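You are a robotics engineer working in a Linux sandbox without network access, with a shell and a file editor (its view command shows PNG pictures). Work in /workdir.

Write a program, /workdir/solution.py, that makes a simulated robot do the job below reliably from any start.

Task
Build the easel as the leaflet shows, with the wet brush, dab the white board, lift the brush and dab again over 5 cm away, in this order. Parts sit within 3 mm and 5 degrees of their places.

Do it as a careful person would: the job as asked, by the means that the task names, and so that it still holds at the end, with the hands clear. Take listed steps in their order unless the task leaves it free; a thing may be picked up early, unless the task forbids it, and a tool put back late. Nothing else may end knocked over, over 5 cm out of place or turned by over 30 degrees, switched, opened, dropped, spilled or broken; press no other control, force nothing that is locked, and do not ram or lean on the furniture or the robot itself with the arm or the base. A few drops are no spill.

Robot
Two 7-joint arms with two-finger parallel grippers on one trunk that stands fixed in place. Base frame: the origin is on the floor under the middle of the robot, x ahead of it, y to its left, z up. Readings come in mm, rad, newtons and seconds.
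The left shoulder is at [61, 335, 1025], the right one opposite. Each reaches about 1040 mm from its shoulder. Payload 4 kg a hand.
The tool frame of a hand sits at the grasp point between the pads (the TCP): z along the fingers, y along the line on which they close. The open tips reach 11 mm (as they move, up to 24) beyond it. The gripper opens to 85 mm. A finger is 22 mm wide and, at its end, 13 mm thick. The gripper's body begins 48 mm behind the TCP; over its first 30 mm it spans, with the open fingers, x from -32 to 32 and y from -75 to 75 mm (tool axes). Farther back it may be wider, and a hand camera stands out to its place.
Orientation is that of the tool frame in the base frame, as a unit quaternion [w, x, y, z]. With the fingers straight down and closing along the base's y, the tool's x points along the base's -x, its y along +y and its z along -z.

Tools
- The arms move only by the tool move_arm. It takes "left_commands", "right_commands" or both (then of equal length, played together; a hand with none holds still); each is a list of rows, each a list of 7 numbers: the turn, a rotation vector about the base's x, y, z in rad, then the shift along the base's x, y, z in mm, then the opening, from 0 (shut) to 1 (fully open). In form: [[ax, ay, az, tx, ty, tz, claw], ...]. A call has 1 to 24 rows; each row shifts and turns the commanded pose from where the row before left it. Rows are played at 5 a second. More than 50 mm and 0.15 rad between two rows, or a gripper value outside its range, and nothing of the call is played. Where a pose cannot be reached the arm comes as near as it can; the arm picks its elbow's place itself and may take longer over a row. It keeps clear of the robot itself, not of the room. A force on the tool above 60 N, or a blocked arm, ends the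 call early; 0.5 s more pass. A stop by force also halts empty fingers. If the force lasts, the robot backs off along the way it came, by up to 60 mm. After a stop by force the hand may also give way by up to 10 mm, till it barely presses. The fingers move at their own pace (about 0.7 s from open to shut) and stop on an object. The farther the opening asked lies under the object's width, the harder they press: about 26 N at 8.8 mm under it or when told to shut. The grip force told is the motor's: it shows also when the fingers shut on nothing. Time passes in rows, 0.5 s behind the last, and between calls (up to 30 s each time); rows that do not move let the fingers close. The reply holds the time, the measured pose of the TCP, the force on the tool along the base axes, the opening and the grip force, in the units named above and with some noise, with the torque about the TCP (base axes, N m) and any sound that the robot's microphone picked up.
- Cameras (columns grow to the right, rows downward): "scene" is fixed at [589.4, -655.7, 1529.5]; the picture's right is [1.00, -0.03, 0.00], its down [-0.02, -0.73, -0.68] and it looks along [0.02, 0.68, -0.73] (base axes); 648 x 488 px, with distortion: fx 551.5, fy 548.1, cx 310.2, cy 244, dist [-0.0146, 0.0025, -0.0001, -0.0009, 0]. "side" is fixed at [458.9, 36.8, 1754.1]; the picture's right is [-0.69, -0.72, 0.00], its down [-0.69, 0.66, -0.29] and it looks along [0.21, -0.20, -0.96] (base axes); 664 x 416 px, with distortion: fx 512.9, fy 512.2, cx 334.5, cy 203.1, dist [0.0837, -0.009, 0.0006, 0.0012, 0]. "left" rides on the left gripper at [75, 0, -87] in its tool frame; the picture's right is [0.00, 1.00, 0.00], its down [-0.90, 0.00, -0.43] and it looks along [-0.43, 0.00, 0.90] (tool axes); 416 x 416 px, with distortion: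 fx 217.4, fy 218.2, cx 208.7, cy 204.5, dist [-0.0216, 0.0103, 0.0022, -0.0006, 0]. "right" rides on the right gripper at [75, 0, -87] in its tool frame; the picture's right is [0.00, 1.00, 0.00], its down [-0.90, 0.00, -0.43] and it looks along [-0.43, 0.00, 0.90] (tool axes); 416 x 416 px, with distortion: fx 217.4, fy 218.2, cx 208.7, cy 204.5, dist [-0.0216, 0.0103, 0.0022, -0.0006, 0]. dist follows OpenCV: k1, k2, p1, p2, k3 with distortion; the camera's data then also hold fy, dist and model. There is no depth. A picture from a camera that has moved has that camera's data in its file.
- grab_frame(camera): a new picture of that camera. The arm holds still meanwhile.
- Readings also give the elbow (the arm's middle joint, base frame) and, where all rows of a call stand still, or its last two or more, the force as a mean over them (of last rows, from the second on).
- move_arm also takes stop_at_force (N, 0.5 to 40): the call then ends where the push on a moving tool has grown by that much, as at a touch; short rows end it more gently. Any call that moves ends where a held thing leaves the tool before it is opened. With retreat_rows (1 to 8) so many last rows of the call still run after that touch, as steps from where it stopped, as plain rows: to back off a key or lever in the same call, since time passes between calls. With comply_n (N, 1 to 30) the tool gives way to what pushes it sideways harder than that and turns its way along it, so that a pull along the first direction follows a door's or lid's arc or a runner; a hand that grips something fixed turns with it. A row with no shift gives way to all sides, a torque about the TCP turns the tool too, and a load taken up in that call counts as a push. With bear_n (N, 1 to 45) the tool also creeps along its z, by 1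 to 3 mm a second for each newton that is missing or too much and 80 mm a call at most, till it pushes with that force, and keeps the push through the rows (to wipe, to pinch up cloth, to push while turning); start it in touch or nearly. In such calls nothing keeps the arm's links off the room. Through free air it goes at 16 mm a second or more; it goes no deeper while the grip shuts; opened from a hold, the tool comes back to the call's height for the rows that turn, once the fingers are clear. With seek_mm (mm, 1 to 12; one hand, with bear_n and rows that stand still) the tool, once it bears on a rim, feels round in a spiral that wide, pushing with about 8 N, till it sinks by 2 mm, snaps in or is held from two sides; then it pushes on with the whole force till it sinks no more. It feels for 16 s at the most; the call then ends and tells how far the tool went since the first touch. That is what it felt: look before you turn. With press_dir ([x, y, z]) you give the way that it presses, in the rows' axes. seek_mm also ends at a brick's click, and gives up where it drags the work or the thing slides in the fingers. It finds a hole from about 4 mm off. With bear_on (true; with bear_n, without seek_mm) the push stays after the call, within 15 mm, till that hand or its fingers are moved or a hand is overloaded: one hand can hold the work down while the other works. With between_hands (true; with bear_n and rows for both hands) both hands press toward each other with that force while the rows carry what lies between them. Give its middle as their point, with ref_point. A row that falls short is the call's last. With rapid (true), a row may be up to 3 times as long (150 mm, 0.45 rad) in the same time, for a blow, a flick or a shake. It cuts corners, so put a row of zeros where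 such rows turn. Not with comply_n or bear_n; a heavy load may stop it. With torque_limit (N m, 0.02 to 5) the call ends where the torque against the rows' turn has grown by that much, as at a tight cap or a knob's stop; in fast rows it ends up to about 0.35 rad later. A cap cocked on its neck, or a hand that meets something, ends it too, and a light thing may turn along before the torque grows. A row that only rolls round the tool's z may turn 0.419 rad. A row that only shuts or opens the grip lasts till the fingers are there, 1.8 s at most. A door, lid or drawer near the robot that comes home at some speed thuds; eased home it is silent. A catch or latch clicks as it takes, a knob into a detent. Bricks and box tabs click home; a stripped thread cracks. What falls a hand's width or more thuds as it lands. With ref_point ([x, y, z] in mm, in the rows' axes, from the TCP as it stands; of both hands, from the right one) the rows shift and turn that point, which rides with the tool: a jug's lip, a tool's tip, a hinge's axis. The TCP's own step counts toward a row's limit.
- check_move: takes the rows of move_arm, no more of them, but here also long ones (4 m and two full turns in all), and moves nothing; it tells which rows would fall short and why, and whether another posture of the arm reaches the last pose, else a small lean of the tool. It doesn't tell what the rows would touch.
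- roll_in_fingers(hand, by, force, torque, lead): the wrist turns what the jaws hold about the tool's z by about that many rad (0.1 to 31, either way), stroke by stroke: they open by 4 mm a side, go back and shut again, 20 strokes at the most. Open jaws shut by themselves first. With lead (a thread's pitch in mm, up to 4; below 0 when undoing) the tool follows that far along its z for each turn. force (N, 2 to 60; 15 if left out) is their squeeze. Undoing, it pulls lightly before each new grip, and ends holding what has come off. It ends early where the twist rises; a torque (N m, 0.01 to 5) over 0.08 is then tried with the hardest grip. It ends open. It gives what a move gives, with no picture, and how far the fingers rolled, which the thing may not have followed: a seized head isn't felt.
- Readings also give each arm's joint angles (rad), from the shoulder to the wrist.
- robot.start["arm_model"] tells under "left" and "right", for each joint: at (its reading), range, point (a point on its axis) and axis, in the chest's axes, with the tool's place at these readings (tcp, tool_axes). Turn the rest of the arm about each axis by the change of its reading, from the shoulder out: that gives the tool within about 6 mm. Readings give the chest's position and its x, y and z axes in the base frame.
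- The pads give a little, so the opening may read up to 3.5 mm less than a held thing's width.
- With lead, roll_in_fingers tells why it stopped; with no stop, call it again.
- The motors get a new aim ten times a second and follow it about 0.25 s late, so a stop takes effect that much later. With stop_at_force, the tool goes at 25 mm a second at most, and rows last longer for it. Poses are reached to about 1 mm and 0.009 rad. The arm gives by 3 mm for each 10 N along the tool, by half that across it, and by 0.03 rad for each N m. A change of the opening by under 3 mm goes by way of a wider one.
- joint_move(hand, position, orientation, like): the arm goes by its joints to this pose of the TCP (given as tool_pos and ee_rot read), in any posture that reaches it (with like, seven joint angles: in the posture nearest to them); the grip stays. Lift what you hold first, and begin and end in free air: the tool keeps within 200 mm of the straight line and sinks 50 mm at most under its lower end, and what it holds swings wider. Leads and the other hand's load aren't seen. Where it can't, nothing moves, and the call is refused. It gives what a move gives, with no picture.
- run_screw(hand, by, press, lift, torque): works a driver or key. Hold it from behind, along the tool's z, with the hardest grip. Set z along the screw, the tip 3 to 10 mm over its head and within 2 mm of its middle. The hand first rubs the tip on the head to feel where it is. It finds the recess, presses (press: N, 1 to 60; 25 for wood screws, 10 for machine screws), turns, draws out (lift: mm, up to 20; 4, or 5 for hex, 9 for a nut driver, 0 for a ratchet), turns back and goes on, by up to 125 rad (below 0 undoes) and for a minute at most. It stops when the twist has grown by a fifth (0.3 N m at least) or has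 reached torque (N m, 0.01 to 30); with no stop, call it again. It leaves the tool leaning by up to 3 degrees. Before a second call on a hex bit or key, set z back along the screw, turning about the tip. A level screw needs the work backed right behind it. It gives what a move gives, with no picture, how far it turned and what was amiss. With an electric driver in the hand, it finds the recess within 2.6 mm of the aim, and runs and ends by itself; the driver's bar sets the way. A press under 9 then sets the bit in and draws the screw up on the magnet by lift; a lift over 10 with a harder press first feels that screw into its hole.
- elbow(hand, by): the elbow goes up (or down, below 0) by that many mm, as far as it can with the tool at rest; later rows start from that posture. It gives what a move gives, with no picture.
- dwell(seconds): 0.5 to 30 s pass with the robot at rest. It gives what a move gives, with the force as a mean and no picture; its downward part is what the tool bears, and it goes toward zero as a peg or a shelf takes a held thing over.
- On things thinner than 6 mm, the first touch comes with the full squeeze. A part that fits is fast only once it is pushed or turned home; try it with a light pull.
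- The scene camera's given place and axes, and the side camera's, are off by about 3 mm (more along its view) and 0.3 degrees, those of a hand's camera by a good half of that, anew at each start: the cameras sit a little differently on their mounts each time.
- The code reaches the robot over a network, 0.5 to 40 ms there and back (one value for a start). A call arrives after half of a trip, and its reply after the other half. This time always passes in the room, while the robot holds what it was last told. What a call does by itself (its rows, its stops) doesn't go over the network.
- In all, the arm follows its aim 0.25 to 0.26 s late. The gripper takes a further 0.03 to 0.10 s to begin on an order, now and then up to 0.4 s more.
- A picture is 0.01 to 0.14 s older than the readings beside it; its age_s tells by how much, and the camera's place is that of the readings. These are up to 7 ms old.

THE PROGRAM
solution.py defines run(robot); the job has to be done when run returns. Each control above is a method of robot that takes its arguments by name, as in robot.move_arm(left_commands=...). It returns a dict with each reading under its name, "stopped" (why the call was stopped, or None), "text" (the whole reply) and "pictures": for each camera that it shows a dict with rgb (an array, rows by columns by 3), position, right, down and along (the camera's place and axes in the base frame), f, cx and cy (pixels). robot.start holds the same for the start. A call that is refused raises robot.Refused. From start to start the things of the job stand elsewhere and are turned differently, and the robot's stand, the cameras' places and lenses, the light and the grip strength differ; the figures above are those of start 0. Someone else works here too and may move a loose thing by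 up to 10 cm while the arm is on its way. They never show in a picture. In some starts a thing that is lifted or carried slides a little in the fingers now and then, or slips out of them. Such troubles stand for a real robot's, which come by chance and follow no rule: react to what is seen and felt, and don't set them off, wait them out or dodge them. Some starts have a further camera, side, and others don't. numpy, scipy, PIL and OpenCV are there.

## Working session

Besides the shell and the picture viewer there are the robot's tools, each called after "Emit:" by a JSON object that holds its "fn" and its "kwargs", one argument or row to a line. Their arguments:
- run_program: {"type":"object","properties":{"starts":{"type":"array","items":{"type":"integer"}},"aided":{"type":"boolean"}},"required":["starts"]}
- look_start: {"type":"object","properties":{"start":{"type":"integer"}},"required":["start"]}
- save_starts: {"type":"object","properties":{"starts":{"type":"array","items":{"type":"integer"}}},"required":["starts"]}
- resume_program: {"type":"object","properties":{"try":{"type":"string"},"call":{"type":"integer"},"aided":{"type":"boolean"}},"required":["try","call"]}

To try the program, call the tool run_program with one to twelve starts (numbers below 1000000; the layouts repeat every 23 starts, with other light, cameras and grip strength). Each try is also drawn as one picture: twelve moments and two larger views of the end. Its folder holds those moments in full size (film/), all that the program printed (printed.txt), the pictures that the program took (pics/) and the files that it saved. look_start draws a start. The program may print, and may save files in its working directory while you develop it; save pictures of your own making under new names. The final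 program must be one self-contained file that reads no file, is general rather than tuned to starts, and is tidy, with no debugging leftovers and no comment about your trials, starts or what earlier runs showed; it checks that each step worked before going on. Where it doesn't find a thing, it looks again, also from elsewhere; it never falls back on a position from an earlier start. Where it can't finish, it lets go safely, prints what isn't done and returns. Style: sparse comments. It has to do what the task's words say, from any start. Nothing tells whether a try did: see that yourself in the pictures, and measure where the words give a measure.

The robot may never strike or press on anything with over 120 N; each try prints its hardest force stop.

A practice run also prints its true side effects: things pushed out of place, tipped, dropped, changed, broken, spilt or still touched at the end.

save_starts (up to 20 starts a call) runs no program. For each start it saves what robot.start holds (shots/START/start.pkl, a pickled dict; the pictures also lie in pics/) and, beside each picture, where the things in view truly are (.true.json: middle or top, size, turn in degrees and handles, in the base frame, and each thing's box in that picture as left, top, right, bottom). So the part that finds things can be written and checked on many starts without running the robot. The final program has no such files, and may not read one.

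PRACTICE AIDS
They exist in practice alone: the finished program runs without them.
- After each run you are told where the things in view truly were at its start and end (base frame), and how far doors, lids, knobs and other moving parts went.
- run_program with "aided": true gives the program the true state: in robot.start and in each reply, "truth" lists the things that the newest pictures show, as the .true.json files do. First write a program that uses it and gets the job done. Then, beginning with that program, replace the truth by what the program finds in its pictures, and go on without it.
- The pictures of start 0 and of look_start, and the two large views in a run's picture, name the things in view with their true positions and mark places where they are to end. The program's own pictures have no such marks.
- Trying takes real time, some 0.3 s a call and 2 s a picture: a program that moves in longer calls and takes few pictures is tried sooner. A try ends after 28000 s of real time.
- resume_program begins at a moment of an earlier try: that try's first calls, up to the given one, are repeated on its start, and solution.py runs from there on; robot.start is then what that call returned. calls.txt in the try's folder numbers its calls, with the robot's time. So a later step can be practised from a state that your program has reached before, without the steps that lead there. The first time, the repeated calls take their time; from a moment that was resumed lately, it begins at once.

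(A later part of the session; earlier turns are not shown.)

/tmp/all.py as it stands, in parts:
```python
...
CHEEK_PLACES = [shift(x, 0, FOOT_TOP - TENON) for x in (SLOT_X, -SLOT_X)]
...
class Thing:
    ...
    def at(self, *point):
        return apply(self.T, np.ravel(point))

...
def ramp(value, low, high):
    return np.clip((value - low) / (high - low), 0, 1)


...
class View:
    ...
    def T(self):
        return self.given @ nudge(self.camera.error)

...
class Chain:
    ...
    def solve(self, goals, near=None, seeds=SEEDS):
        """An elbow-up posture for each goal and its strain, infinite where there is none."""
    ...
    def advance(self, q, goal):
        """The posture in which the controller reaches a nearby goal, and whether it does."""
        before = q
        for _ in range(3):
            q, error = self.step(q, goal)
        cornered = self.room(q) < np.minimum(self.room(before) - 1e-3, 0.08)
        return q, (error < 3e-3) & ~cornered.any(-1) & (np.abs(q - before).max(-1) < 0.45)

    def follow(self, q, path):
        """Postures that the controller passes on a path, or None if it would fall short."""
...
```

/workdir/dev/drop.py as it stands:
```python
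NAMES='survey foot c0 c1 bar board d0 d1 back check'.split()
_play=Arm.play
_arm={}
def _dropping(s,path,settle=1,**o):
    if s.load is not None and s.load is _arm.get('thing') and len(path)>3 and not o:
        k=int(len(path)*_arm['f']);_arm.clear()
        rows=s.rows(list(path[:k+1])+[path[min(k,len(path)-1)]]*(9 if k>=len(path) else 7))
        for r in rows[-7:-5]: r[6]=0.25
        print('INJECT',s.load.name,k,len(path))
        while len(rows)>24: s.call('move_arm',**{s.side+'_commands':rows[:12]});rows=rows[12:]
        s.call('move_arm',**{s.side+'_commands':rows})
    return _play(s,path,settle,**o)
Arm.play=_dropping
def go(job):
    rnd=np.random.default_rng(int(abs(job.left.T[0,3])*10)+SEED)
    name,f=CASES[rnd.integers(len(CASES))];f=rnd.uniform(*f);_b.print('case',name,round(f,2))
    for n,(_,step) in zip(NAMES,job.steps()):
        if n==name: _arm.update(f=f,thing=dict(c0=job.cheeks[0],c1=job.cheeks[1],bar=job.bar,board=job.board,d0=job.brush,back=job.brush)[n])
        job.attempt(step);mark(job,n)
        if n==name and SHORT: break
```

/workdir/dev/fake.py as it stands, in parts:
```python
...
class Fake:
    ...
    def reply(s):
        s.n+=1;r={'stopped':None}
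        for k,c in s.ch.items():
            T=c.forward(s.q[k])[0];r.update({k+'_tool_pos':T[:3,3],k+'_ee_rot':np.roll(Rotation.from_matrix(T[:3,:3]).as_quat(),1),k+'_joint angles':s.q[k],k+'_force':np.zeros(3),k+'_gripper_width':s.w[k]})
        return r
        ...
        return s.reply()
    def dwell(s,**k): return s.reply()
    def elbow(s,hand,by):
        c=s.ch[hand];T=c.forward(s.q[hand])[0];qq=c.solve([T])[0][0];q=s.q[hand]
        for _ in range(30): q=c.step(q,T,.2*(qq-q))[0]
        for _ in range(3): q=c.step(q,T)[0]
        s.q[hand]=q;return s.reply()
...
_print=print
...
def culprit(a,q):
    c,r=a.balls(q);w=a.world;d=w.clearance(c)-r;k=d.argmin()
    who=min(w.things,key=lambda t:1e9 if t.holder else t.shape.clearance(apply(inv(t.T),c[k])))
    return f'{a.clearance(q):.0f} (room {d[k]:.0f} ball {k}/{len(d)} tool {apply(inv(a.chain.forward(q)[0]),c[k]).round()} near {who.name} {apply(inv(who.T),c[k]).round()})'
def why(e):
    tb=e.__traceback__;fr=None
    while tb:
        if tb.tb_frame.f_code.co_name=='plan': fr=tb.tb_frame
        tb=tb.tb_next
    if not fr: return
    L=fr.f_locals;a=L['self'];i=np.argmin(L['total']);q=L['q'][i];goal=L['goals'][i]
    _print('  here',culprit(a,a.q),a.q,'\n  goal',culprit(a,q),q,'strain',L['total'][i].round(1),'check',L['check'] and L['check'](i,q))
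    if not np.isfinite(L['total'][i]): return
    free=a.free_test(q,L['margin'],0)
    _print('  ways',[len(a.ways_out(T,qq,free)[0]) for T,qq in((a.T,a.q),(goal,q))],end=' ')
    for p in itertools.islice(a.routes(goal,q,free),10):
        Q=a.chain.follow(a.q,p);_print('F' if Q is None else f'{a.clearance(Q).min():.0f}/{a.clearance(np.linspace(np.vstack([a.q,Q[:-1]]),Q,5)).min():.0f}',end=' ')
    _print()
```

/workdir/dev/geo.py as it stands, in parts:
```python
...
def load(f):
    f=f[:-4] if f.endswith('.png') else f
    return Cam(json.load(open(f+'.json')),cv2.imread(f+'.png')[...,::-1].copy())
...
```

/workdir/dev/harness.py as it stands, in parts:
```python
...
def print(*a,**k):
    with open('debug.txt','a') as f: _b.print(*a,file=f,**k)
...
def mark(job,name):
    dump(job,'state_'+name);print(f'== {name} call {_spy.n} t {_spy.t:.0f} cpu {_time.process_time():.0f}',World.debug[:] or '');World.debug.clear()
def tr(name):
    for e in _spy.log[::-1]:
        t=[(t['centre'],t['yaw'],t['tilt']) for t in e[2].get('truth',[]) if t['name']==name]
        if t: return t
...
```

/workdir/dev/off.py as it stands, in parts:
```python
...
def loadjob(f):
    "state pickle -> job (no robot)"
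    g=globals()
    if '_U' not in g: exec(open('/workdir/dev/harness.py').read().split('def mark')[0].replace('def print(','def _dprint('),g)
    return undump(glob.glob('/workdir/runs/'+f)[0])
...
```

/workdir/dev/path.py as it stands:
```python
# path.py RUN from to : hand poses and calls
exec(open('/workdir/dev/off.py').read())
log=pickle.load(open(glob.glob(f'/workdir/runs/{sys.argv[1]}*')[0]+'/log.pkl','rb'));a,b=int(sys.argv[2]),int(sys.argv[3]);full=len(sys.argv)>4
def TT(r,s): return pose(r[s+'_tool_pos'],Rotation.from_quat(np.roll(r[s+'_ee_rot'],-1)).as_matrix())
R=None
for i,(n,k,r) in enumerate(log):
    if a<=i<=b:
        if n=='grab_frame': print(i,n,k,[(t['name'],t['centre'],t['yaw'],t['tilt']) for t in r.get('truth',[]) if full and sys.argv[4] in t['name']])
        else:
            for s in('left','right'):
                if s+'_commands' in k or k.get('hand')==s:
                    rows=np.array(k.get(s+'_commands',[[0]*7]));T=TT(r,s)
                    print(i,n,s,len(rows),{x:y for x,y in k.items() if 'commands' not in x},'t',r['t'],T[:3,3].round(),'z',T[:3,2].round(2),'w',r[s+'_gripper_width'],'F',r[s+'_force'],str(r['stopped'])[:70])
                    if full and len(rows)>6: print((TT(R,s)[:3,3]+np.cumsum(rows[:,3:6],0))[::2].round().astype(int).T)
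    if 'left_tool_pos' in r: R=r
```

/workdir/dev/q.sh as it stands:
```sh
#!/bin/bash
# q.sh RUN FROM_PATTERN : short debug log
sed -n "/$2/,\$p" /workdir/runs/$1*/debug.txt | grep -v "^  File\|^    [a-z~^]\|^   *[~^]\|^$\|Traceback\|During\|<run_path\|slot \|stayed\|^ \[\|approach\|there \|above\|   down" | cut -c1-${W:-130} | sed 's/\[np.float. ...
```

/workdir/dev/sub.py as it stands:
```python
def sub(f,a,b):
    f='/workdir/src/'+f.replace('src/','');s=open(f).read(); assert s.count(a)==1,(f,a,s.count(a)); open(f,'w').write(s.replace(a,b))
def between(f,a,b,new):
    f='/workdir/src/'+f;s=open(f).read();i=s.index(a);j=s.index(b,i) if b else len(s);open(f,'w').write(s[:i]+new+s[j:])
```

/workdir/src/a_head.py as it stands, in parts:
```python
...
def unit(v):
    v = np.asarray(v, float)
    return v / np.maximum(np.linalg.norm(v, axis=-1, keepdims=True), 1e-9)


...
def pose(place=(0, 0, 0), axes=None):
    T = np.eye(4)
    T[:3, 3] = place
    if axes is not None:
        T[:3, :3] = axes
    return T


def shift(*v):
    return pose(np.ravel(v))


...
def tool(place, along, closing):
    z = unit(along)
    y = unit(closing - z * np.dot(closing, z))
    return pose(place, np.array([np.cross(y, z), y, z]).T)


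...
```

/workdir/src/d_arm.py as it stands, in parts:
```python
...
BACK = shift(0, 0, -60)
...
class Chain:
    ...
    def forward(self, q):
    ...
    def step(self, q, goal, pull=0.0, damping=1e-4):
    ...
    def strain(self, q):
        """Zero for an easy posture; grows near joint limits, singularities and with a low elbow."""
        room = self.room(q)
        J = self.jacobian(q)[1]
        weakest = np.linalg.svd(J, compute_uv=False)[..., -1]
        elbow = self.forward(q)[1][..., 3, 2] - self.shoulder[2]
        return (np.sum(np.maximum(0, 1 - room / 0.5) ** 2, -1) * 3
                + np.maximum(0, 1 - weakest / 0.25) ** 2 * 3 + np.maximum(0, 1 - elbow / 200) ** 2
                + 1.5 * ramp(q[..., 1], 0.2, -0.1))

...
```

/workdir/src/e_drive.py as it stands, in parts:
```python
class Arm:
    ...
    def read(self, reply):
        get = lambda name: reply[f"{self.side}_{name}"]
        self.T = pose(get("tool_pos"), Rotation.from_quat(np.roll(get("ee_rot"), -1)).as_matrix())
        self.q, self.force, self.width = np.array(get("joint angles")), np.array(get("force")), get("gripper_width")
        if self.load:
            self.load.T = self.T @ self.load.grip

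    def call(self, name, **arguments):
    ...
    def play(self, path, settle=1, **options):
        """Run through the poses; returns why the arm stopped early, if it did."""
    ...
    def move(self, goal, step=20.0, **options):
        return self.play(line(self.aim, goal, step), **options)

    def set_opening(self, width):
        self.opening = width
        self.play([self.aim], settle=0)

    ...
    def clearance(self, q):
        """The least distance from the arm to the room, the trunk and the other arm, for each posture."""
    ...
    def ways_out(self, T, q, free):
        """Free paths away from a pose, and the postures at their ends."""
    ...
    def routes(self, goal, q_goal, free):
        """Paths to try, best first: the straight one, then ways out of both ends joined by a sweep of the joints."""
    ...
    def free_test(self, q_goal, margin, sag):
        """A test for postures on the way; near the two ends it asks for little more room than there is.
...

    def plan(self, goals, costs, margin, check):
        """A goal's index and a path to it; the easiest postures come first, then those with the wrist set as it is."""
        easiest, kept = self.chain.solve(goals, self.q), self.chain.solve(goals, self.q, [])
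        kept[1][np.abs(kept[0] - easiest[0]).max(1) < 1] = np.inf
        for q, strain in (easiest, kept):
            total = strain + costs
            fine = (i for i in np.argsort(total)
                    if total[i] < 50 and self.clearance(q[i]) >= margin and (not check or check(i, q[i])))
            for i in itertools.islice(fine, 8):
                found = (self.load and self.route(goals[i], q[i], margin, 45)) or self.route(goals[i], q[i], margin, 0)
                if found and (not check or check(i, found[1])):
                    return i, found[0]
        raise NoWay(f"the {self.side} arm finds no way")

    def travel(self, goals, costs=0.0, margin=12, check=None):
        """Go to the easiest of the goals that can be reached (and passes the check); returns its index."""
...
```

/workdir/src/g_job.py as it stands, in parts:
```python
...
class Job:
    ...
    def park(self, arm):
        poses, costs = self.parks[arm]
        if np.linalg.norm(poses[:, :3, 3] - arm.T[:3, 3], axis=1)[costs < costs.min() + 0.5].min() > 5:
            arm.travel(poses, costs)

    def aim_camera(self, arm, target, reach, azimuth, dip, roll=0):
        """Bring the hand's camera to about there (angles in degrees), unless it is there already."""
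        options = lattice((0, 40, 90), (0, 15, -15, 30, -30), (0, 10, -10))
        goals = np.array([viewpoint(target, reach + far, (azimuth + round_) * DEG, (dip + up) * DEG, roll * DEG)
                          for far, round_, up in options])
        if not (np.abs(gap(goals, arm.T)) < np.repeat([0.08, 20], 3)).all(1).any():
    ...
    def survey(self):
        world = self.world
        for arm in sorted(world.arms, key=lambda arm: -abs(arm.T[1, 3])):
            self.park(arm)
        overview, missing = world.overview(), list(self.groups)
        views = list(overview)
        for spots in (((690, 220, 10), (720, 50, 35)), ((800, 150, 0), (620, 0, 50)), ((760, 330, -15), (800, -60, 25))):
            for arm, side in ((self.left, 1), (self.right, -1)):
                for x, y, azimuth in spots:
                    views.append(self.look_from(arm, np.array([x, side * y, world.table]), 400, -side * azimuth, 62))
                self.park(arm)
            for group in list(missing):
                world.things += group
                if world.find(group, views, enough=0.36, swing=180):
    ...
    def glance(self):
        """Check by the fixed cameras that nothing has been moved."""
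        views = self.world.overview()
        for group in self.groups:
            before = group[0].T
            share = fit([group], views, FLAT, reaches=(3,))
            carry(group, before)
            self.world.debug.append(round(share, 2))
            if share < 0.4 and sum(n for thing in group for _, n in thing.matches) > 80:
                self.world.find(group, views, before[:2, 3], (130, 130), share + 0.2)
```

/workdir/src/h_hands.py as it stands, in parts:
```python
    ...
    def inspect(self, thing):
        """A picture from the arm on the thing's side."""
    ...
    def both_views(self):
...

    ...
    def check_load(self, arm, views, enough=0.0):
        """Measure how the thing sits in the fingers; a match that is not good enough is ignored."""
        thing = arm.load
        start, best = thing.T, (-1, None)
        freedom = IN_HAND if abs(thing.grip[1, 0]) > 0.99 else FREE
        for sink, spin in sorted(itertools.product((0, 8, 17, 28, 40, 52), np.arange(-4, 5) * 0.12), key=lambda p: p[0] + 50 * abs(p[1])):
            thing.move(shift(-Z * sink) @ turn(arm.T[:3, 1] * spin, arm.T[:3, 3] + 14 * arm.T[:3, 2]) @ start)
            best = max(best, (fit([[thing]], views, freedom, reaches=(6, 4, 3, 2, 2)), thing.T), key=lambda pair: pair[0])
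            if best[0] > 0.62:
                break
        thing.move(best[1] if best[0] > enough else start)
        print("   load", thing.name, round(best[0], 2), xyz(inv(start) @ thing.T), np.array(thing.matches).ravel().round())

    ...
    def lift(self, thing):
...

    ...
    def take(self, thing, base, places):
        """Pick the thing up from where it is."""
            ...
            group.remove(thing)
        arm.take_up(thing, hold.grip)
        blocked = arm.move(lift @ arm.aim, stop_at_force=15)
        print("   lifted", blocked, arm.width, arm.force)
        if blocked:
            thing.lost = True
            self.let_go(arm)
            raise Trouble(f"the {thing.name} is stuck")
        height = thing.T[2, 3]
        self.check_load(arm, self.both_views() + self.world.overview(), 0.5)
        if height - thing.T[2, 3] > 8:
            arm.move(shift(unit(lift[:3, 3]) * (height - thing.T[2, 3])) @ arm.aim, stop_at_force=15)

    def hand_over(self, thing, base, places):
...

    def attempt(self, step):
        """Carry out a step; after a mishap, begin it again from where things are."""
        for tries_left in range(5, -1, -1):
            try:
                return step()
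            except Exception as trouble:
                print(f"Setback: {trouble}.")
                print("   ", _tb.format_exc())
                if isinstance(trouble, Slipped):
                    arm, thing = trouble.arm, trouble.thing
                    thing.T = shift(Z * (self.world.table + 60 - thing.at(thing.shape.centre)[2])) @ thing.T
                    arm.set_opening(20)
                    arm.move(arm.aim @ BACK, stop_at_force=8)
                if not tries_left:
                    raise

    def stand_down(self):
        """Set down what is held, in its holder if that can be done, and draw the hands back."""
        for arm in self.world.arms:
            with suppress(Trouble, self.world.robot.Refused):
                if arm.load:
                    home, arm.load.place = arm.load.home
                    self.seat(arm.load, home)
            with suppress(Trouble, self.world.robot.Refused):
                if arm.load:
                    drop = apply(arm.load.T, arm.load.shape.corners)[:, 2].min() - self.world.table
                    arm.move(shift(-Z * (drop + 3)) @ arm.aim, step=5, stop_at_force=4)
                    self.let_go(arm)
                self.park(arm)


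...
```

Emit:
{"fn": "run_program", "kwargs": {
  "starts": [0,4,6,1,18,21],
  "aided": true
}}

```text
start 0: the program ran to its end; ended at 563 s after 235 calls; force stops 0; side effects: none; picture: runs/037_start0/film.png
truly, at the start (base frame, mm): easel foot middle [686.0, -40.0, 752.0], turned -175.0 degrees; easel cheek middle [698.0, 171.0, 827.0], turned -60.0 degrees; easel cheek middle [719.0, 134.0, 827.0], turned -60.0 degrees; cross bar middle [739.0, 97.0, 764.0], turned 30.0 degrees; white board middle [841.0, -190.0, 848.0], turned -93.0 degrees; wet brush middle [548.0, -233.0, 768.0], turned -71.0 degrees; brush rest middle [548.0, -233.0, 755.0], turned -71.0 degrees; easel parts holder middle [718.0, 134.0, 749.0], turned -60.0 degrees; mini canvas middle [600.0, 385.0, 748.0], turned -85.0 degrees
truly, at the end (base frame, mm): easel foot middle [581.0, -4.0, 752.0], turned -101.0 degrees; easel cheek middle [698.0, 171.0, 827.0], turned -60.0 degrees; easel cheek middle [574.0, -48.0, 828.0], turned -101.0 degrees; cross bar middle [739.0, 97.0, 764.0], turned 30.0 degrees; white board middle [841.0, -190.0, 848.0], turned -93.0 degrees; wet brush middle [548.0, -233.0, 768.0], turned -71.0 degrees; brush rest middle [548.0, -233.0, 755.0], turned -71.0 degrees; mixing slab middle [695.0, -245.0, 746.0], turned -90.0 degrees; grey joint bracket middle [575.0, -450.0, 756.0], turned -90.0 degrees; easel parts holder middle [718.0, 134.0, 749.0], turned -60.0 degrees; white board holder middle [841.0, -190.0, 765.0], turned -93.0 degrees; blue servo middle [685.0, -465.0, 760.0], turned -90.0 degrees; grey joint bracket middle [575.0, -535.0, 756.0], turned -90.0 degrees; long link middle [794.0, -465.0, 790.0], turned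 -90.0 degrees; blue servo middle [685.0, -555.0, 760.0], turned -90.0 degrees; long link middle [836.0, -465.0, 790.0], turned -90.0 degrees
case c0 0.37

start 4: the program ran to its end; ended at 274 s after 103 calls; force stops 0; side effects: none; picture: runs/037_start4/film.png
truly, at the start (base frame, mm): easel foot middle [631.0, 27.0, 752.0], turned -159.0 degrees; easel cheek middle [707.0, 268.0, 827.0], turned -90.0 degrees; easel cheek middle [707.0, 226.0, 827.0], turned -90.0 degrees; cross bar middle [706.0, 184.0, 764.0], turned 0.0 degrees; white board middle [843.0, -146.0, 848.0], turned -98.0 degrees; wet brush middle [557.0, -222.0, 768.0], turned -110.0 degrees; brush rest middle [557.0, -222.0, 755.0], turned -110.0 degrees; mixing slab middle [695.0, -195.0, 746.0], turned -90.0 degrees
truly, at the end (base frame, mm): easel foot middle [601.0, 36.0, 752.0], turned -100.0 degrees; easel cheek middle [708.0, 268.0, 827.0], turned -90.0 degrees; easel cheek middle [685.0, 176.0, 778.0], turned -90.0 degrees; cross bar middle [706.0, 185.0, 764.0], turned 0.0 degrees; white board middle [843.0, -146.0, 848.0], turned -98.0 degrees; wet brush middle [557.0, -222.0, 768.0], turned -110.0 degrees; brush rest middle [557.0, -222.0, 755.0], turned -110.0 degrees; mixing slab middle [695.0, -195.0, 746.0], turned -90.0 degrees; easel parts holder middle [706.0, 226.0, 749.0], turned -90.0 degrees; grey joint bracket middle [575.0, -400.0, 756.0], turned -90.0 degrees; white board holder middle [843.0, -146.0, 765.0], turned -98.0 degrees; mini canvas middle [600.0, 435.0, 748.0], turned -85.0 degrees; blue servo middle [685.0, -415.0, 760.0], turned -90.0 degrees; paint set middle [710.0, 425.0, 749.0], turned -94.0 degrees; grey joint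 bracket middle [575.0, -485.0, 756.0], turned -90.0 degrees; long link middle [794.0, -415.0, 790.0], turned -90.0 degrees
case c0 0.38
FAIL NoWay('the left arm finds no way') attempt>install>get>take>locate>park>travel>plan

start 6: the program ran to its end; ended at 463 s after 201 calls; force stops 0; side effects: none; picture: runs/037_start6/film.png
truly, at the start (base frame, mm): easel foot middle [697.0, -3.0, 752.0], turned -90.0 degrees; easel cheek middle [717.0, 247.0, 827.0], turned -93.0 degrees; easel cheek middle [714.0, 205.0, 827.0], turned -93.0 degrees; cross bar middle [711.0, 163.0, 764.0], turned -3.0 degrees; white board middle [800.0, -193.0, 848.0], turned -85.0 degrees; wet brush middle [555.0, -226.0, 768.0], turned -115.0 degrees; brush rest middle [555.0, -226.0, 755.0], turned -115.0 degrees; mixing slab middle [695.0, -195.0, 746.0], turned -90.0 degrees; grey joint bracket middle [575.0, -400.0, 756.0], turned -90.0 degrees
truly, at the end (base frame, mm): easel foot middle [601.0, 27.0, 752.0], turned -99.0 degrees; easel cheek middle [609.0, 71.0, 828.0], turned -100.0 degrees; easel cheek middle [594.0, -18.0, 828.0], turned -100.0 degrees; cross bar middle [710.0, 164.0, 764.0], turned -4.0 degrees; white board middle [800.0, -193.0, 848.0], turned -85.0 degrees; wet brush middle [555.0, -226.0, 768.0], turned -115.0 degrees; easel parts holder middle [712.0, 206.0, 749.0], turned -94.0 degrees; mini canvas middle [600.0, 435.0, 748.0], turned -85.0 degrees; paint set middle [710.0, 425.0, 749.0], turned -94.0 degrees; brush rest middle [555.0, -226.0, 755.0], turned -115.0 degrees; mixing slab middle [695.0, -195.0, 746.0], turned -90.0 degrees; white board holder middle [800.0, -193.0, 765.0], turned -85.0 degrees; leaflet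 middle [975.0, 197.0, 873.0], turned -83.0 degrees
case c1 1.0

start 1: the program ran to its end; ended at 309 s after 127 calls; force stops 0; side effects: none; picture: runs/037_start1/film.png
truly, at the start (base frame, mm): easel foot middle [656.0, 67.0, 752.0], turned -176.0 degrees; easel cheek middle [603.0, 329.0, 827.0], turned -75.0 degrees; easel cheek middle [613.0, 288.0, 827.0], turned -75.0 degrees; cross bar middle [623.0, 247.0, 764.0], turned 15.0 degrees; white board middle [839.0, -41.0, 848.0], turned -95.0 degrees; wet brush middle [577.0, -167.0, 768.0], turned -106.0 degrees; brush rest middle [577.0, -167.0, 755.0], turned -106.0 degrees; easel parts holder middle [612.0, 288.0, 749.0], turned -75.0 degrees; mixing slab middle [695.0, -145.0, 746.0], turned -90.0 degrees
truly, at the end (base frame, mm): easel foot middle [619.0, 71.0, 752.0], turned -106.0 degrees; easel cheek middle [604.0, 332.0, 827.0], turned -77.0 degrees; easel cheek middle [607.0, 27.0, 828.0], turned -106.0 degrees; cross bar middle [621.0, 251.0, 764.0], turned 13.0 degrees; white board middle [839.0, -41.0, 848.0], turned -95.0 degrees; wet brush middle [577.0, -167.0, 768.0], turned -106.0 degrees; brush rest middle [577.0, -167.0, 755.0], turned -106.0 degrees; mixing slab middle [695.0, -145.0, 746.0], turned -90.0 degrees; grey joint bracket middle [575.0, -350.0, 756.0], turned -90.0 degrees; white board holder middle [839.0, -41.0, 765.0], turned -95.0 degrees; blue servo middle [685.0, -365.0, 760.0], turned -90.0 degrees; easel parts holder middle [612.0, 291.0, 749.0], turned -77.0 degrees; grey joint bracket middle [575.0, -435.0, 756.0], turned -90.0 degrees; long link middle [794.0, -365.0, 790.0], turned -90.0 degrees; blue servo middle [685.0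, -455.0, 760.0], turned -90.0 degrees; long link middle [836.0, -365.0, 790.0], turned -90.0 degrees
case c0 0.51

start 18: the program ran to its end; ended at 562 s after 254 calls; force stops 0; side effects: easel cheek0 is still touched; picture: runs/037_start18/film.png
truly, at the start (base frame, mm): easel foot middle [705.0, -46.0, 752.0], turned 49.0 degrees; easel cheek middle [609.0, 214.0, 827.0], turned -106.0 degrees; easel cheek middle [597.0, 173.0, 827.0], turned -106.0 degrees; cross bar middle [585.0, 133.0, 764.0], turned -16.0 degrees; white board middle [850.0, -281.0, 848.0], turned -111.0 degrees; wet brush middle [595.0, -284.0, 768.0], turned -92.0 degrees; easel parts holder middle [596.0, 173.0, 749.0], turned -106.0 degrees; mini canvas middle [600.0, 385.0, 748.0], turned -85.0 degrees; paint set middle [710.0, 375.0, 749.0], turned -94.0 degrees; brush rest middle [595.0, -284.0, 755.0], turned -92.0 degrees
truly, at the end (base frame, mm): easel foot middle [563.0, -8.0, 752.0], turned -102.0 degrees; easel cheek middle [567.0, 10.0, 840.0], turned -94.0 degrees; easel cheek middle [554.0, -52.0, 828.0], turned -102.0 degrees; cross bar middle [598.0, 188.0, 764.0], turned -17.0 degrees; white board middle [850.0, -281.0, 848.0], turned -111.0 degrees; wet brush middle [595.0, -284.0, 768.0], turned -92.0 degrees; brush rest middle [595.0, -284.0, 755.0], turned -92.0 degrees; mixing slab middle [695.0, -245.0, 746.0], turned -90.0 degrees; easel parts holder middle [611.0, 226.0, 749.0], turned -107.0 degrees; grey joint bracket middle [575.0, -450.0, 756.0], turned -90.0 degrees; white board holder middle [850.0, -281.0, 765.0], turned -111.0 degrees; blue servo middle [685.0, -465.0, 760.0], turned -90.0 degrees; mini canvas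 middle [600.0, 385.0, 748.0], turned -85.0 degrees; paint set middle [710.0, 375.0, 749.0], turned -94.0 degrees; grey joint bracket middle [575.0, -535.0, 756.0], turned -90.0 degrees
case c1 1.0
FAIL Trouble('the left arm met something on its way') attempt>install>seat>bring>travel

start 21: the program ran to its end; ended at 633 s after 211 calls; force stops 0; side effects: none; picture: runs/037_start21/film.png
truly, at the start (base frame, mm): easel foot middle [609.0, 14.0, 752.0], turned -161.0 degrees; easel cheek middle [683.0, 276.0, 827.0], turned -125.0 degrees; easel cheek middle [659.0, 241.0, 827.0], turned -125.0 degrees; cross bar middle [634.0, 207.0, 764.0], turned -35.0 degrees; white board middle [804.0, -129.0, 848.0], turned -75.0 degrees; wet brush middle [575.0, -234.0, 768.0], turned -90.0 degrees; brush rest middle [575.0, -234.0, 755.0], turned -90.0 degrees; mixing slab middle [695.0, -195.0, 746.0], turned -90.0 degrees; grey joint bracket middle [575.0, -400.0, 756.0], turned -90.0 degrees; blue servo middle [685.0, -415.0, 760.0], turned -90.0 degrees; white board holder middle [804.0, -129.0, 765.0], turned -75.0 degrees; grey joint bracket middle [575.0, -485.0, 756.0], turned -90.0 degrees; mini canvas middle [600.0, 435.0, 748.0], turned -85.0 degrees; long link middle [794.0, -415.0, 790.0], turned -90.0 degrees
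truly, at the end (base frame, mm): easel foot middle [590.0, 26.0, 752.0], turned -102.0 degrees; easel cheek middle [601.0, 69.0, 828.0], turned -103.0 degrees; easel cheek middle [582.0, -19.0, 828.0], turned -102.0 degrees; cross bar middle [634.0, 207.0, 764.0], turned -35.0 degrees; white board middle [804.0, -129.0, 848.0], turned -75.0 degrees; wet brush middle [575.0, -234.0, 768.0], turned -90.0 degrees; easel parts holder middle [658.0, 242.0, 749.0], turned -125.0 degrees; mini canvas middle [600.0, 435.0, 748.0], turned -85.0 degrees; paint set middle [710.0, 425.0, 749.0], turned -94.0 degrees; mixing slab middle [695.0, -195.0, 746.0], turned -90.0 degrees; brush rest middle [575.0, -234.0, 755.0], turned -90.0 degrees; white board holder middle [804.0, -129.0, 765.0], turned -75.0 degrees; leaflet middle [981.0, 21.0, 873.0], turned -87.0 degrees
case c1 0.42
```

```bash
cd /workdir; for s in 4 18; do echo "## $s"; N=60 dev/q.sh 037_start$s INJECT; done; python dev/ev.py 037_start18 037_start4 | cut -c1-150; for s in 0 6 1/ 21; do echo "## $s"; N=60 dev/q.sh 037_start$s INJECT | grep "Setback\|hold\|hand over\|verify\|==" ; done
```

```text
## 4
INJECT cheek 5 14
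Setback: the cheek slipped out of the fingers.
   locate cheek [631.92 172.21 799.69]
Setback: the left arm finds no way.
   locate cheek [631.92 172.21 799.69]
Setback: the left arm finds no way.
   locate cheek [631.92 172.21 799.69]
Setback: the left arm finds no way.
   locate cheek [631.92 172.21 799.69]
Setback: the left arm finds no way.
   locate cheek [631.92 172.21 799.69]
Setback: the left arm finds no way.
== end call 103 t 222 cpu 122 
## 18
INJECT cheek 10 10
Setback: the left arm met something on its way.
Setback: the left arm met something on its way.
Setback: the left arm met something on its way.
Setback: the left arm met something on its way.
Setback: the left arm met something on its way.
Setback: the left arm met something on its way.
== end call 254 t 562 cpu 110 
037_start18
   [(222, 'c0')]
   foot@55 easel foot moved [47.  7.  0.  0.]
   foot@56 easel foot moved [35.  6.  0.  4.]
   c0@204 easel cheek slid [-26.    0.8  35.3]
   end@242 easel cheek slid [-29.1  -0.9  55.8]
   end@243 easel foot moved [ 4. 24.  0. -8.]
   end@243 easel parts holder moved [15. 52.  0. -1.]
037_start4
   [(72, 'foot')]
   end@91 LOST left None
## 0
Setback: the cheek slipped out of the fingers.
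   hold cheek right 303 3.1 0.0 48 [ 0.4   1.12 -0.1   0.68  0.1   1.35 -0.52]
   hand over 0.1821923418793874 [[   0.31   -0.69   -0.65  711.91]
   verify cheek 0.71 [194. 273.] [ 0.31 -0.37 -0.25  0.05 -0.03 -0.07]
== c0 call 235 t 562 cpu 168 
== end call 235 t 562 cpu 168 
## 6
Setback: the cheek slipped out of the fingers.
   hold cheek left 223 4.5 0.0 18 [ 0.34  1.07 -0.38  0.87  0.32  0.98 -0.08]
   hand over 4.290555680956568 [[  0.2    0.67   0.71 600.75]
   verify cheek 0.72 [177. 247.] [ 0.4   0.29  0.38 -0.33  0.01  0.88]
== c1 call 201 t 463 cpu 158 
== end call 201 t 463 cpu 158 
## 1/
## 21
Setback: the cheek slipped out of the fingers.
   hold cheek left 340 4.2 0.0 70 [ 0.13  1.09 -0.37  0.76  0.38  1.36  0.01]
   hand over 0.1587228723735759 [[  -0.65   -0.58   -0.49  597.59]
   hand over 0.15877284119989254 [[  -0.65   -0.58   -0.49  598.56]
   hand over 0.362253583707329 [[  -0.65   -0.59   -0.48  597.15]
   verify cheek 0.59 [103. 176.] [ 0.41 -0.02  0.17 -0.56 -0.03  0.96]
== c1 call 211 t 633 cpu 266 
== end call 211 t 633 cpu 266 sed: can't read /workdir/runs/037_start1/*/debug.txt: No such file or directory
```

View /workdir/runs/037_start18/film.png

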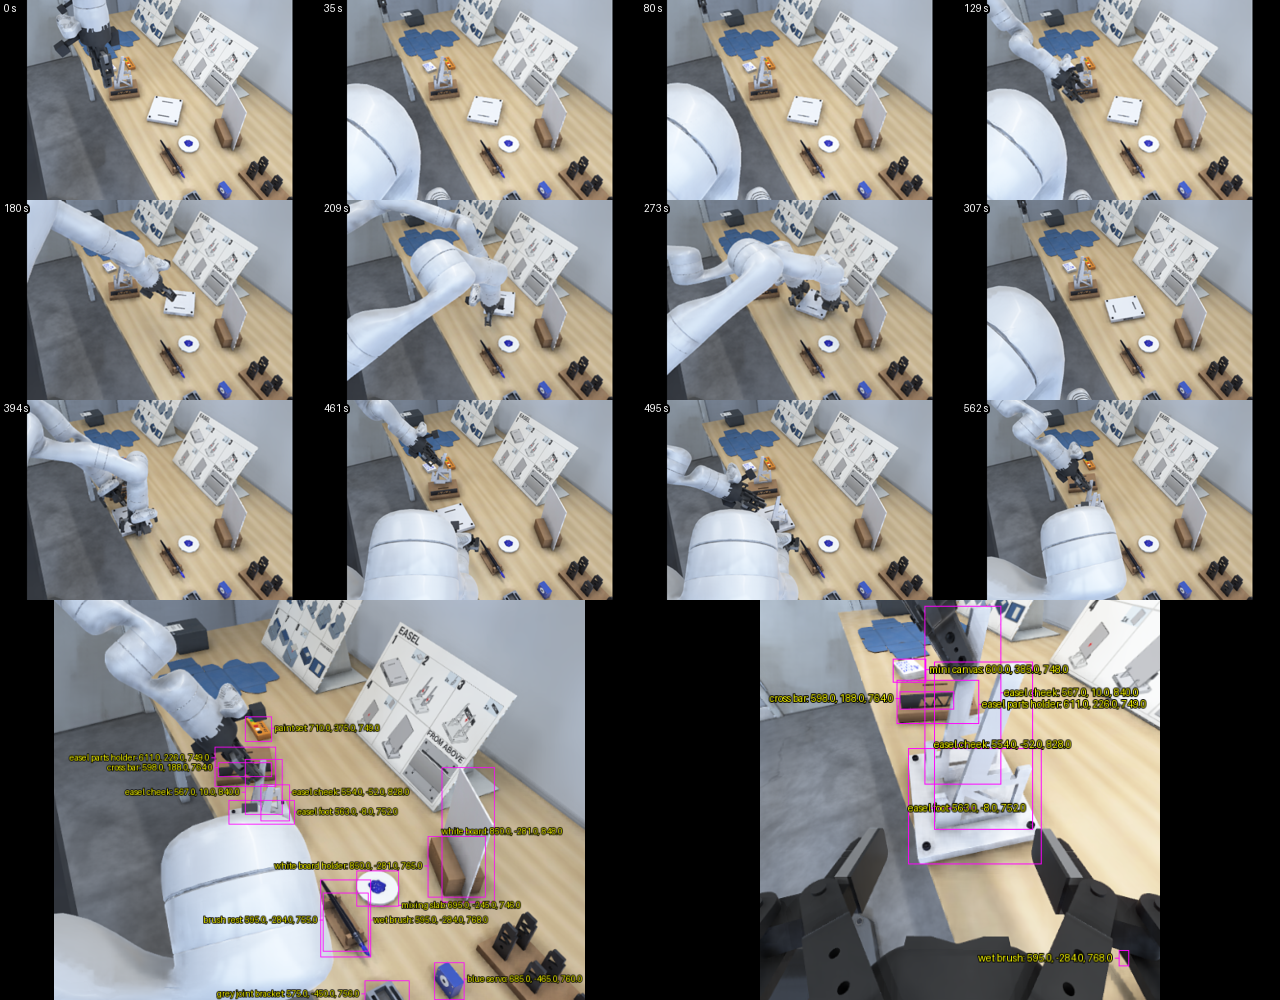

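```bash
cd /workdir; sed -n '/hand over/,$p' runs/037_start21/debug.txt | grep -v "^ \[" | head -24 | cut -c1-140; cat > /tmp/t.py <<'EOF'
exec(open('/workdir/dev/fake.py').read())
job=loadjob('037_start4/state_end.pkl');w=job.world;a=job.left
poses,costs=job.parks[a]
print(a.T,a.opening,a.width,job.right.q,job.right.T[:3,3])
try: a.plan(poses,costs,12,None)
except NoWay as e:
    tb=e.__traceback__.tb_next
    q,s=a.chain.solve(poses,a.q);i=np.argmin(s+costs);print('here',culprit(a,a.q),a.q,'\ngoal',culprit(a,q[i]),q[i]);free=a.free_test(q[i],12,0)
    print([len(a.ways_out(T,qq,free)[0]) for T,qq in((a.T,a.q),(poses[i],q[i]))])
    for p in itertools.islice(a.routes(poses[i],q[i],free),30):
        Q=a.chain.follow(a.q,p);print('F' if Q is None else f'{a.clearance(Q).min():.0f}',end=' ')
EOF
python /tmp/t.py; python dev/path.py 037_start4 88 93 | cut -c1-200
```

```text
   hand over 0.1587228723735759 [[  -0.65   -0.58   -0.49  597.59]
   load cheek 0.32 [-4.36  5.36 -4.9  -3.31  0.74  2.24] [  2. 158.  14. 110.]
   load cheek 0.38 [-1.2   0.5   0.53 -0.26  1.44  0.9 ] [  2. 155.  14. 108.]
   approach stopped in row 2 (right hand): the force on the tool changed by as much as was asked; the commanded pose now lies on the row's l
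   hand over 0.15877284119989254 [[  -0.65   -0.58   -0.49  598.56]
   load cheek 0.32 [-0.85 -1.55  1.44 -1.61  0.33  3.  ] [  1. 151.   5. 175.]
   load cheek 0.39 [-0.04 -2.22  2.38 -0.58 -0.32  1.69] [  1. 155.   5. 169.]
   approach stopped in row 2 (right hand): the force on the tool changed by as much as was asked; the commanded pose now lies on the row's l
   hand over 0.362253583707329 [[  -0.65   -0.59   -0.48  597.15]
   load cheek 0.56 [-0.33 -0.17  1.17  2.54  0.59 -0.  ] [  1. 157.   7.  98.]
   load cheek 0.61 [ 0.35 -0.21  0.37 -0.   -0.3   3.1 ] [  2. 150.   6.  92.]
   approach None [ 0.4  -0.33 -0.1  -0.   -0.06  0.36] [ 0.3  0.9 -0.5]
   width 4.6 [-0.5  0.8  0.3]
   stayed foot 0.76 [232. 251. 111. 201.] [ 0.13 -0.55  0.   -0.05]
   load cheek 0.36 [-0.05  1.06 -7.93  0.09 -0.59 -0.06] [  9. 132.   1.  22.]
   above [-0.16 -0.22  0.01 -0.54 -0.6  17.  ]
   down False [ 0.68  0.13 -0.03 -0.82  0.15  1.29] [-3.  -0.4  6.7]
   load cheek 0.46 [ 0.   -0.66 -0.37  0.02 -0.37 -0.04] [ 6. 14.  2. 22.]
   seated [ 0.32  0.02 -0.16 -1.34  0.01  0.91] [-1.2  0.7  1.1]
   stayed foot 0.64 [229. 250. 100. 205.  78. 178.] [-0.41  0.1   0.   -0.04]
   verify cheek 0.59 [103. 176.] [ 0.41 -0.02  0.17 -0.56 -0.03  0.96]
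== c1 call 211 t 633 cpu 266 [np.float64(0.91), np.float64(0.76), np.float64(0.9), np.float64(0.92), np.float64(0.96), np.float64(0.93), np.
== end call 211 t 633 cpu 266 
[[  0.77  -0.07   0.63 582.6 ]
 [ -0.03  -1.    -0.07 176.1 ]
 [  0.63   0.03  -0.77 959.1 ]
 [  0.     0.     0.     1.  ]] 85 20.1 [-0.68  1.1  -0.81  2.21  0.96 -0.46  0.43] [ 527.2 -127.1  844.4]
here 189 (room 189 ball 1/59 tool [ -5. -50.   4.] near cheek [-44. -43. 236.]) [ 0.52  0.32  0.17  2.05 -2.3  -0.16  2.02] 
goal 75 (room 171 ball 3/59 tool [  5. -49.   5.] near cheek [-382. -429.  312.]) [-0.91  0.09  0.    1.72  0.    1.33  0.91]
[88, 97]
F F F F F F F F F F F F F F F F F F F F F F F F F F F F F F 88 grab_frame {'camera': 'right'} []
89 grab_frame {'camera': 'scene'} []
90 grab_frame {'camera': 'side'} []
91 move_arm left 13 {} t 217.8 [620. 173. 913.] z [ 0.63 -0.07 -0.77] w 0.0 F [-0.1, -0.1, 0.3] None
92 move_arm left 1 {} t 218.9 [620. 173. 913.] z [ 0.63 -0.07 -0.77] w 20.1 F [-0.5, -0.7, 0.5] None
93 move_arm left 5 {'stop_at_force': 8} t 222.1 [583. 176. 959.] z [ 0.63 -0.07 -0.77] w 20.1 F [0.0, 0.0, -0.2] None
```

```bash
cd /workdir; cat >> /tmp/t.py <<'EOF'
    print()
    for p in itertools.islice(a.routes(poses[i],q[i],free),0,30,6):
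        qq=a.q;tr=[]
        for k,g in enumerate(p):
            q2,ok=a.chain.advance(qq,g);tr.append(q2)
            if not ok: print(k,len(p),qq,q2,tr[max(0,k-5)]);break
            qq=q2
EOF
python /tmp/t.py | tail -5; cat /tmp/plan.txt
```

```text
4 16 [-0.33  0.13 -0.49  2.1  -2.94 -0.41  2.88] [-0.51  0.09 -0.57  2.1  -3.05 -0.5   3.05] [ 0.28  0.27 -0.05  2.07 -2.42 -0.22  2.2 ]
6 24 [-0.43  0.27 -0.52  2.01 -1.92  0.09  2.05] [-0.65  0.26 -0.65  1.98 -1.28  0.21  1.51] [ 0.37  0.3   0.11  2.09 -2.31 -0.1   2.11]
6 25 [-0.18  0.2  -0.32  2.02 -2.08  0.06  2.1 ] [-0.91  0.36 -1.13  1.98 -1.49 -0.08  1.73] [ 0.51  0.22  0.17  2.11 -2.3  -0.19  2.03]
8 26 [-0.29  0.26 -0.34  2.   -2.01  0.06  2.1 ] [-1.03  0.51 -1.28  1.96 -1.79 -0.23  2.17] [ 0.45  0.29  0.23  2.09 -2.28 -0.18  2.04]
6 25 [-0.18  0.22 -0.34  1.97 -2.06  0.07  2.09] [-0.87  0.39 -1.14  1.93 -1.67 -0.1   1.93] [ 0.52  0.24  0.17  2.05 -2.3  -0.17  2.03]
0 foot:9s/0 l c0:4s/52 l c1:34s/42 l bar:18s/40 r board:75s/48 d0:12s/36 d1:0s/20 r back:2s/39 check:2s/0 119 1115
1 foot:10s/0 l c0:35s/56 l c1:5s/44 l bar:8s/46 r board:57s/49 d0:16s/43 d1:1s/20 r back:11s/45 check:3s/0 118 1048
2 foot:10s/0 l c0:17s/60 l c1:3s/44 l bar:15s/48 r board:69s/48 d0:21s/49 d1:1s/20 r back:8s/44 check:4s/0 127 1234
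3 foot:24s/0 l c0:14s/53 l c1:12s/44 l bar:14s/49 r board:51s/49 d0:16s/56 d1:1s/20 r back:13s/52 check:5s/0 118 1084
4 foot:29s/0 l c0:14s/53 l c1:5s/45 l bar:10s/46 r board:14s/49 d0:12s/43 d1:2s/20 r back:13s/51 check:6s/0 121 1119
5 foot:19s/0 l c0:9s/53 l c1:6s/44 l bar:34s/47 r board:31s/49 d0:11s/50 d1:0s/20 r back:5s/48 check:3s/0 125 1199
6 foot:22s/0 l c0:8s/53 l c1:6s/47 l bar:13s/48 l board:25s/50 d0:12s/44 d1:1s/20 r back:6s/50 check:2s/0 115 1004
7 foot:9s/0 l c0:22s/51 l c1:21s/52 l bar:20s/41 r board:50s/50 d0:9s/50 d1:1s/20 r back:6s/46 check:2s/0 118 1134
8 foot:7s/0 l c0:16s/54 l c1:12s/44 l bar:4s/48 r board:29s/50 d0:6s/49 d1:0s/20 r back:3s/48 check:2s/0 117 1130
9 foot:19s/0 l c0:18s/57 l c1:7s/45 l bar:13s/50 r board:18s/49 d0:6s/38 d1:0s/20 r back:4s/37 check:3s/0 137 1412
10 foot:21s/0 l c0:14s/59 l c1:5s/44 l bar:9s/48 r board:20s/47 d0:12s/49 d1:0s/20 r back:2s/47 check:2s/0 145 1372
  here 112 (room 112 ball 2/59 tool [ 5. 49.  4.] near cheek [ -88. -106.  177.]) [-0.26  0.35 -0.64  2.05 -2.59 -0.45  2.63] 
  goal 105 (room 347 ball 3/59 tool [  5. -50.   4.] near parts tray [ -92. -424.  386.]) [ 1.03 -0.49  0.84  1.78 -2.78 -1.7   2.93] strain 5.4 check None
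  ways [71, 30] F F F F F F F F F F 
11 foot:8s/0 l c0:22s/61 l c1:19s/45 FAIL the left arm finds no way install>get>take>inspect>park>travel>plan 51 486
12 foot:15s/0 l c0:17s/58 l c1:15s/45 l bar:6s/44 l board:37s/50 d0:36s/43 d1:3s/20 r back:22s/42 check:5s/0 136 1335
13 foot:12s/0 l c0:39s/55 l c1:9s/44 l bar:35s/50 l board:42s/50 d0:10s/44 d1:0s/20 r back:3s/45 check:2s/0 121 1096
14 foot:19s/0 l c0:28s/57 l c1:24s/44 l bar:31s/74 r board:61s/45 d0:11s/42 d1:1s/20 r back:7s/37 check:6s/0 131 1354
15 foot:43s/0 l c0:14s/51 l c1:17s/47 l bar:35s/47 r board:106s/50 d0:13s/43 d1:0s/20 r back:4s/46 check:2s/0 150 1583
16 foot:6s/0 l c0:34s/57 l c1:20s/45 l bar:16s/50 l board:19s/45 d0:27s/45 d1:1s/20 r back:7s/48 check:5s/0 116 1036
17 foot:28s/0 l c0:32s/58 l c1:3s/44 l bar:7s/46 l board:31s/49 d0:10s/45 d1:1s/20 r back:8s/45 check:23s/0 124 1115
18 foot:25s/0 l c0:12s/53 l c1:10s/44 l bar:11s/46 r board:11s/51 d0:8s/51 d1:0s/20 r back:4s/40 check:2s/0 120 1207
19 foot:13s/0 l c0:9s/53 l c1:6s/46 l bar:16s/47 r board:14s/49 d0:5s/40 d1:0s/20 r back:3s/38 check:2s/0 113 1093
20 foot:20s/0 l c0:31s/57 l c1:6s/44 l bar:9s/48 r board:12s/49 d0:14s/47 d1:0s/20 r back:3s/50 check:3s/0 138 1356
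21 foot:8s/0 l c0:15s/62 l c1:16s/49 l bar:7s/45 l board:31s/47 d0:9s/48 d1:0s/20 r back:6s/43 check:4s/0 118 1112
22 foot:7s/0 l c0:48s/60 l c1:10s/44 l bar:9s/45 r board:21s/49 d0:8s/49 d1:0s/20 r back:3s/40 check:2s/0 117 1099
```

```bash
cd /workdir; cat > /tmp/e.py <<'EOF'
exec(open('/workdir/dev/sub.py').read())
sub('d_arm.py','''                + 1.5 * ramp(q[..., 1], 0.2, -0.1))''','''                + 1.5 * ramp(q[..., 1], 0.2, -0.1) + ramp(np.abs(q[..., 4]), 1.7, 2.5))''')
sub('d_arm.py','''grows near joint limits, singularities and with a low elbow.''','''grows near joint limits and singularities, with a low elbow or a wound-up wrist.''')
sub('e_drive.py','''    def plan(self''','''    def unwind(self):
        """Rise well clear of the table and let the joints take an easy posture there."""
        paths, ends = self.ways_out(self.T, self.q, self.free_test(self.q, 12, 0))
        places = self.chain.forward(ends)[0][:, :3, 3]
        path = paths[np.argmax(np.minimum(places[:, 2], self.world.table + 380) + self.clearance(ends) - 20 * self.chain.strain(ends))]
        if path:
            self.play(path)
        side = np.sign(self.chain.shoulder[1])
        goal = pose((520, side * 350, self.world.table + 330), self.T[:3, :3] if self.load else tool(0, -Z, -Y)[:3, :3])
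        q, strain = self.chain.solve([goal])
        if self.T[2, 3] > self.world.table + 270 and np.isfinite(strain[0]):
            self.call("joint_move", hand=self.side, position=goal[:3, 3].tolist(), like=q[0].tolist(),
                      orientation=np.roll(Rotation.from_matrix(goal[:3, :3]).as_quat(), 1).tolist())

    def plan(self''')
sub('g_job.py','''            arm.travel(poses, costs)

''','''            try:
                arm.travel(poses, costs)
            except NoWay:
                arm.unwind()
                arm.travel(poses, costs)

''')
sub('h_hands.py','''        height = thing.T[2, 3]
        self.check_load(arm, self.both_views() + self.world.overview(), 0.5)
        if height - thing.T[2, 3] > 8:
            arm.move(shift(unit(lift[:3, 3]) * (height - thing.T[2, 3])) @ arm.aim, stop_at_force=15)
''','''        self.make_up_for_sag(arm)

    def make_up_for_sag(self, arm):
        """See whether the held thing has slid down in the fingers, and raise the hand by as much."""
        height = arm.load.T[2, 3]
        self.check_load(arm, self.both_views() + self.world.overview(), 0.5)
        if height - arm.load.T[2, 3] > 8:
            arm.move(shift(Z * (height - arm.load.T[2, 3])) @ arm.aim, stop_at_force=15)
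''')
sub('h_hands.py','(0, 8, 17, 28, 40, 52), np.arange','(0, 8, 17, 28, 40, 52, 64), np.arange')
between('h_hands.py','    def attempt(self','    def stand_down','''    def take_stock(self, trouble):
        """After a mishap, get the hands free and see how the held thing sits."""
        if isinstance(trouble, Slipped):
            arm, thing = trouble.arm, trouble.thing
            thing.T = shift(Z * (self.world.table + 60 - thing.at(thing.shape.centre)[2])) @ thing.T
            arm.set_opening(20)
            arm.move(arm.aim @ BACK, stop_at_force=8)
        for arm in sorted(self.world.arms, key=lambda arm: bool(arm.load)):
            if arm.load:
                self.make_up_for_sag(arm)
            if isinstance(trouble, NoWay):
                arm.unwind()
            if not arm.load:
                self.park(arm)
        self.glance()

    def attempt(self, step):
        """Carry out a step; after a mishap, begin it again from where things are."""
        mishap = None
        for _ in range(6):
            try:
                if mishap:
                    self.take_stock(mishap)
                return step()
            except Exception as trouble:
                print(f"Setback: {trouble}.")
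                print("   ", _tb.format_exc())
                mishap = trouble
        raise mishap

''')
sub('g_job.py','''        """Check by the fixed cameras that nothing has been moved."""
        views = self.world.overview()
        for group in self.groups:
''','''        """Check by the fixed cameras that nothing has been moved."""
        views = self.world.overview()
        for group in [group for group in self.groups if group[0] in self.world.things]:
''')
sub('g_job.py','''        overview, missing = world.overview(), list(self.groups)
''','''        world.things.clear()
        overview, missing = world.overview(), list(self.groups)
''')
EOF
python /tmp/e.py
python - <<'EOF'
s=open('/workdir/dev/fake.py').read()
s=s.replace("    def dwell(s","    def joint_move(s,hand,position,orientation,like): s.q[hand]=np.array(like);_print('  JOINT MOVE');return s.reply()\n    def dwell(s")
s=s.replace("        if tb.tb_frame.f_code.co_name=='plan'","        if tb.tb_frame.f_code.co_name=='plan'").replace("    L=fr.f_locals;a=L['self'];i=np.argmin(L['total']);q=L['q'][i]","    L=dict(fr.f_locals);L['q']=L['easiest'][0];L['total']=L['easiest'][1]+L['costs'];a=L['self'];i=np.argmin(L['total']);q=L['q'][i]")
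open('/workdir/dev/fake.py','w').write(s)
s=open('/workdir/dev/drop.py').read()
s=s.replace("*(9 if k>=len(path) else 7))","*(11 if k>=len(path) else 9))").replace("rows[-7:-5]: r[6]=0.25","rows[-9:-5]: r[6]=0.2").replace("rows})\n    return","rows});print('STILL HELD');return None\n    return")
open('/workdir/dev/drop.py','w').write(s)
EOF
cat > dev/t1.py <<'EOF'
def go(job):
    job.survey();mark(job,'survey')
    L=job.left
    job.inspect(job.cheeks[0]);print(L.q,L.T);L.unwind();print('unwound',L.q,L.T)
    job.take(job.cheeks[0],job.foot,CHEEK_PLACES);print(L.q,L.T);job.park(job.right);L.unwind();print('unwound',L.q,L.T)
    job.make_up_for_sag(L)
    job.stand_down()
EOF
dev/mk.sh dev/t1.py;  (bash dev/all.sh dev/plan.py > /tmp/plan.txt 2>&1 &)
```

```text
(no output)
```

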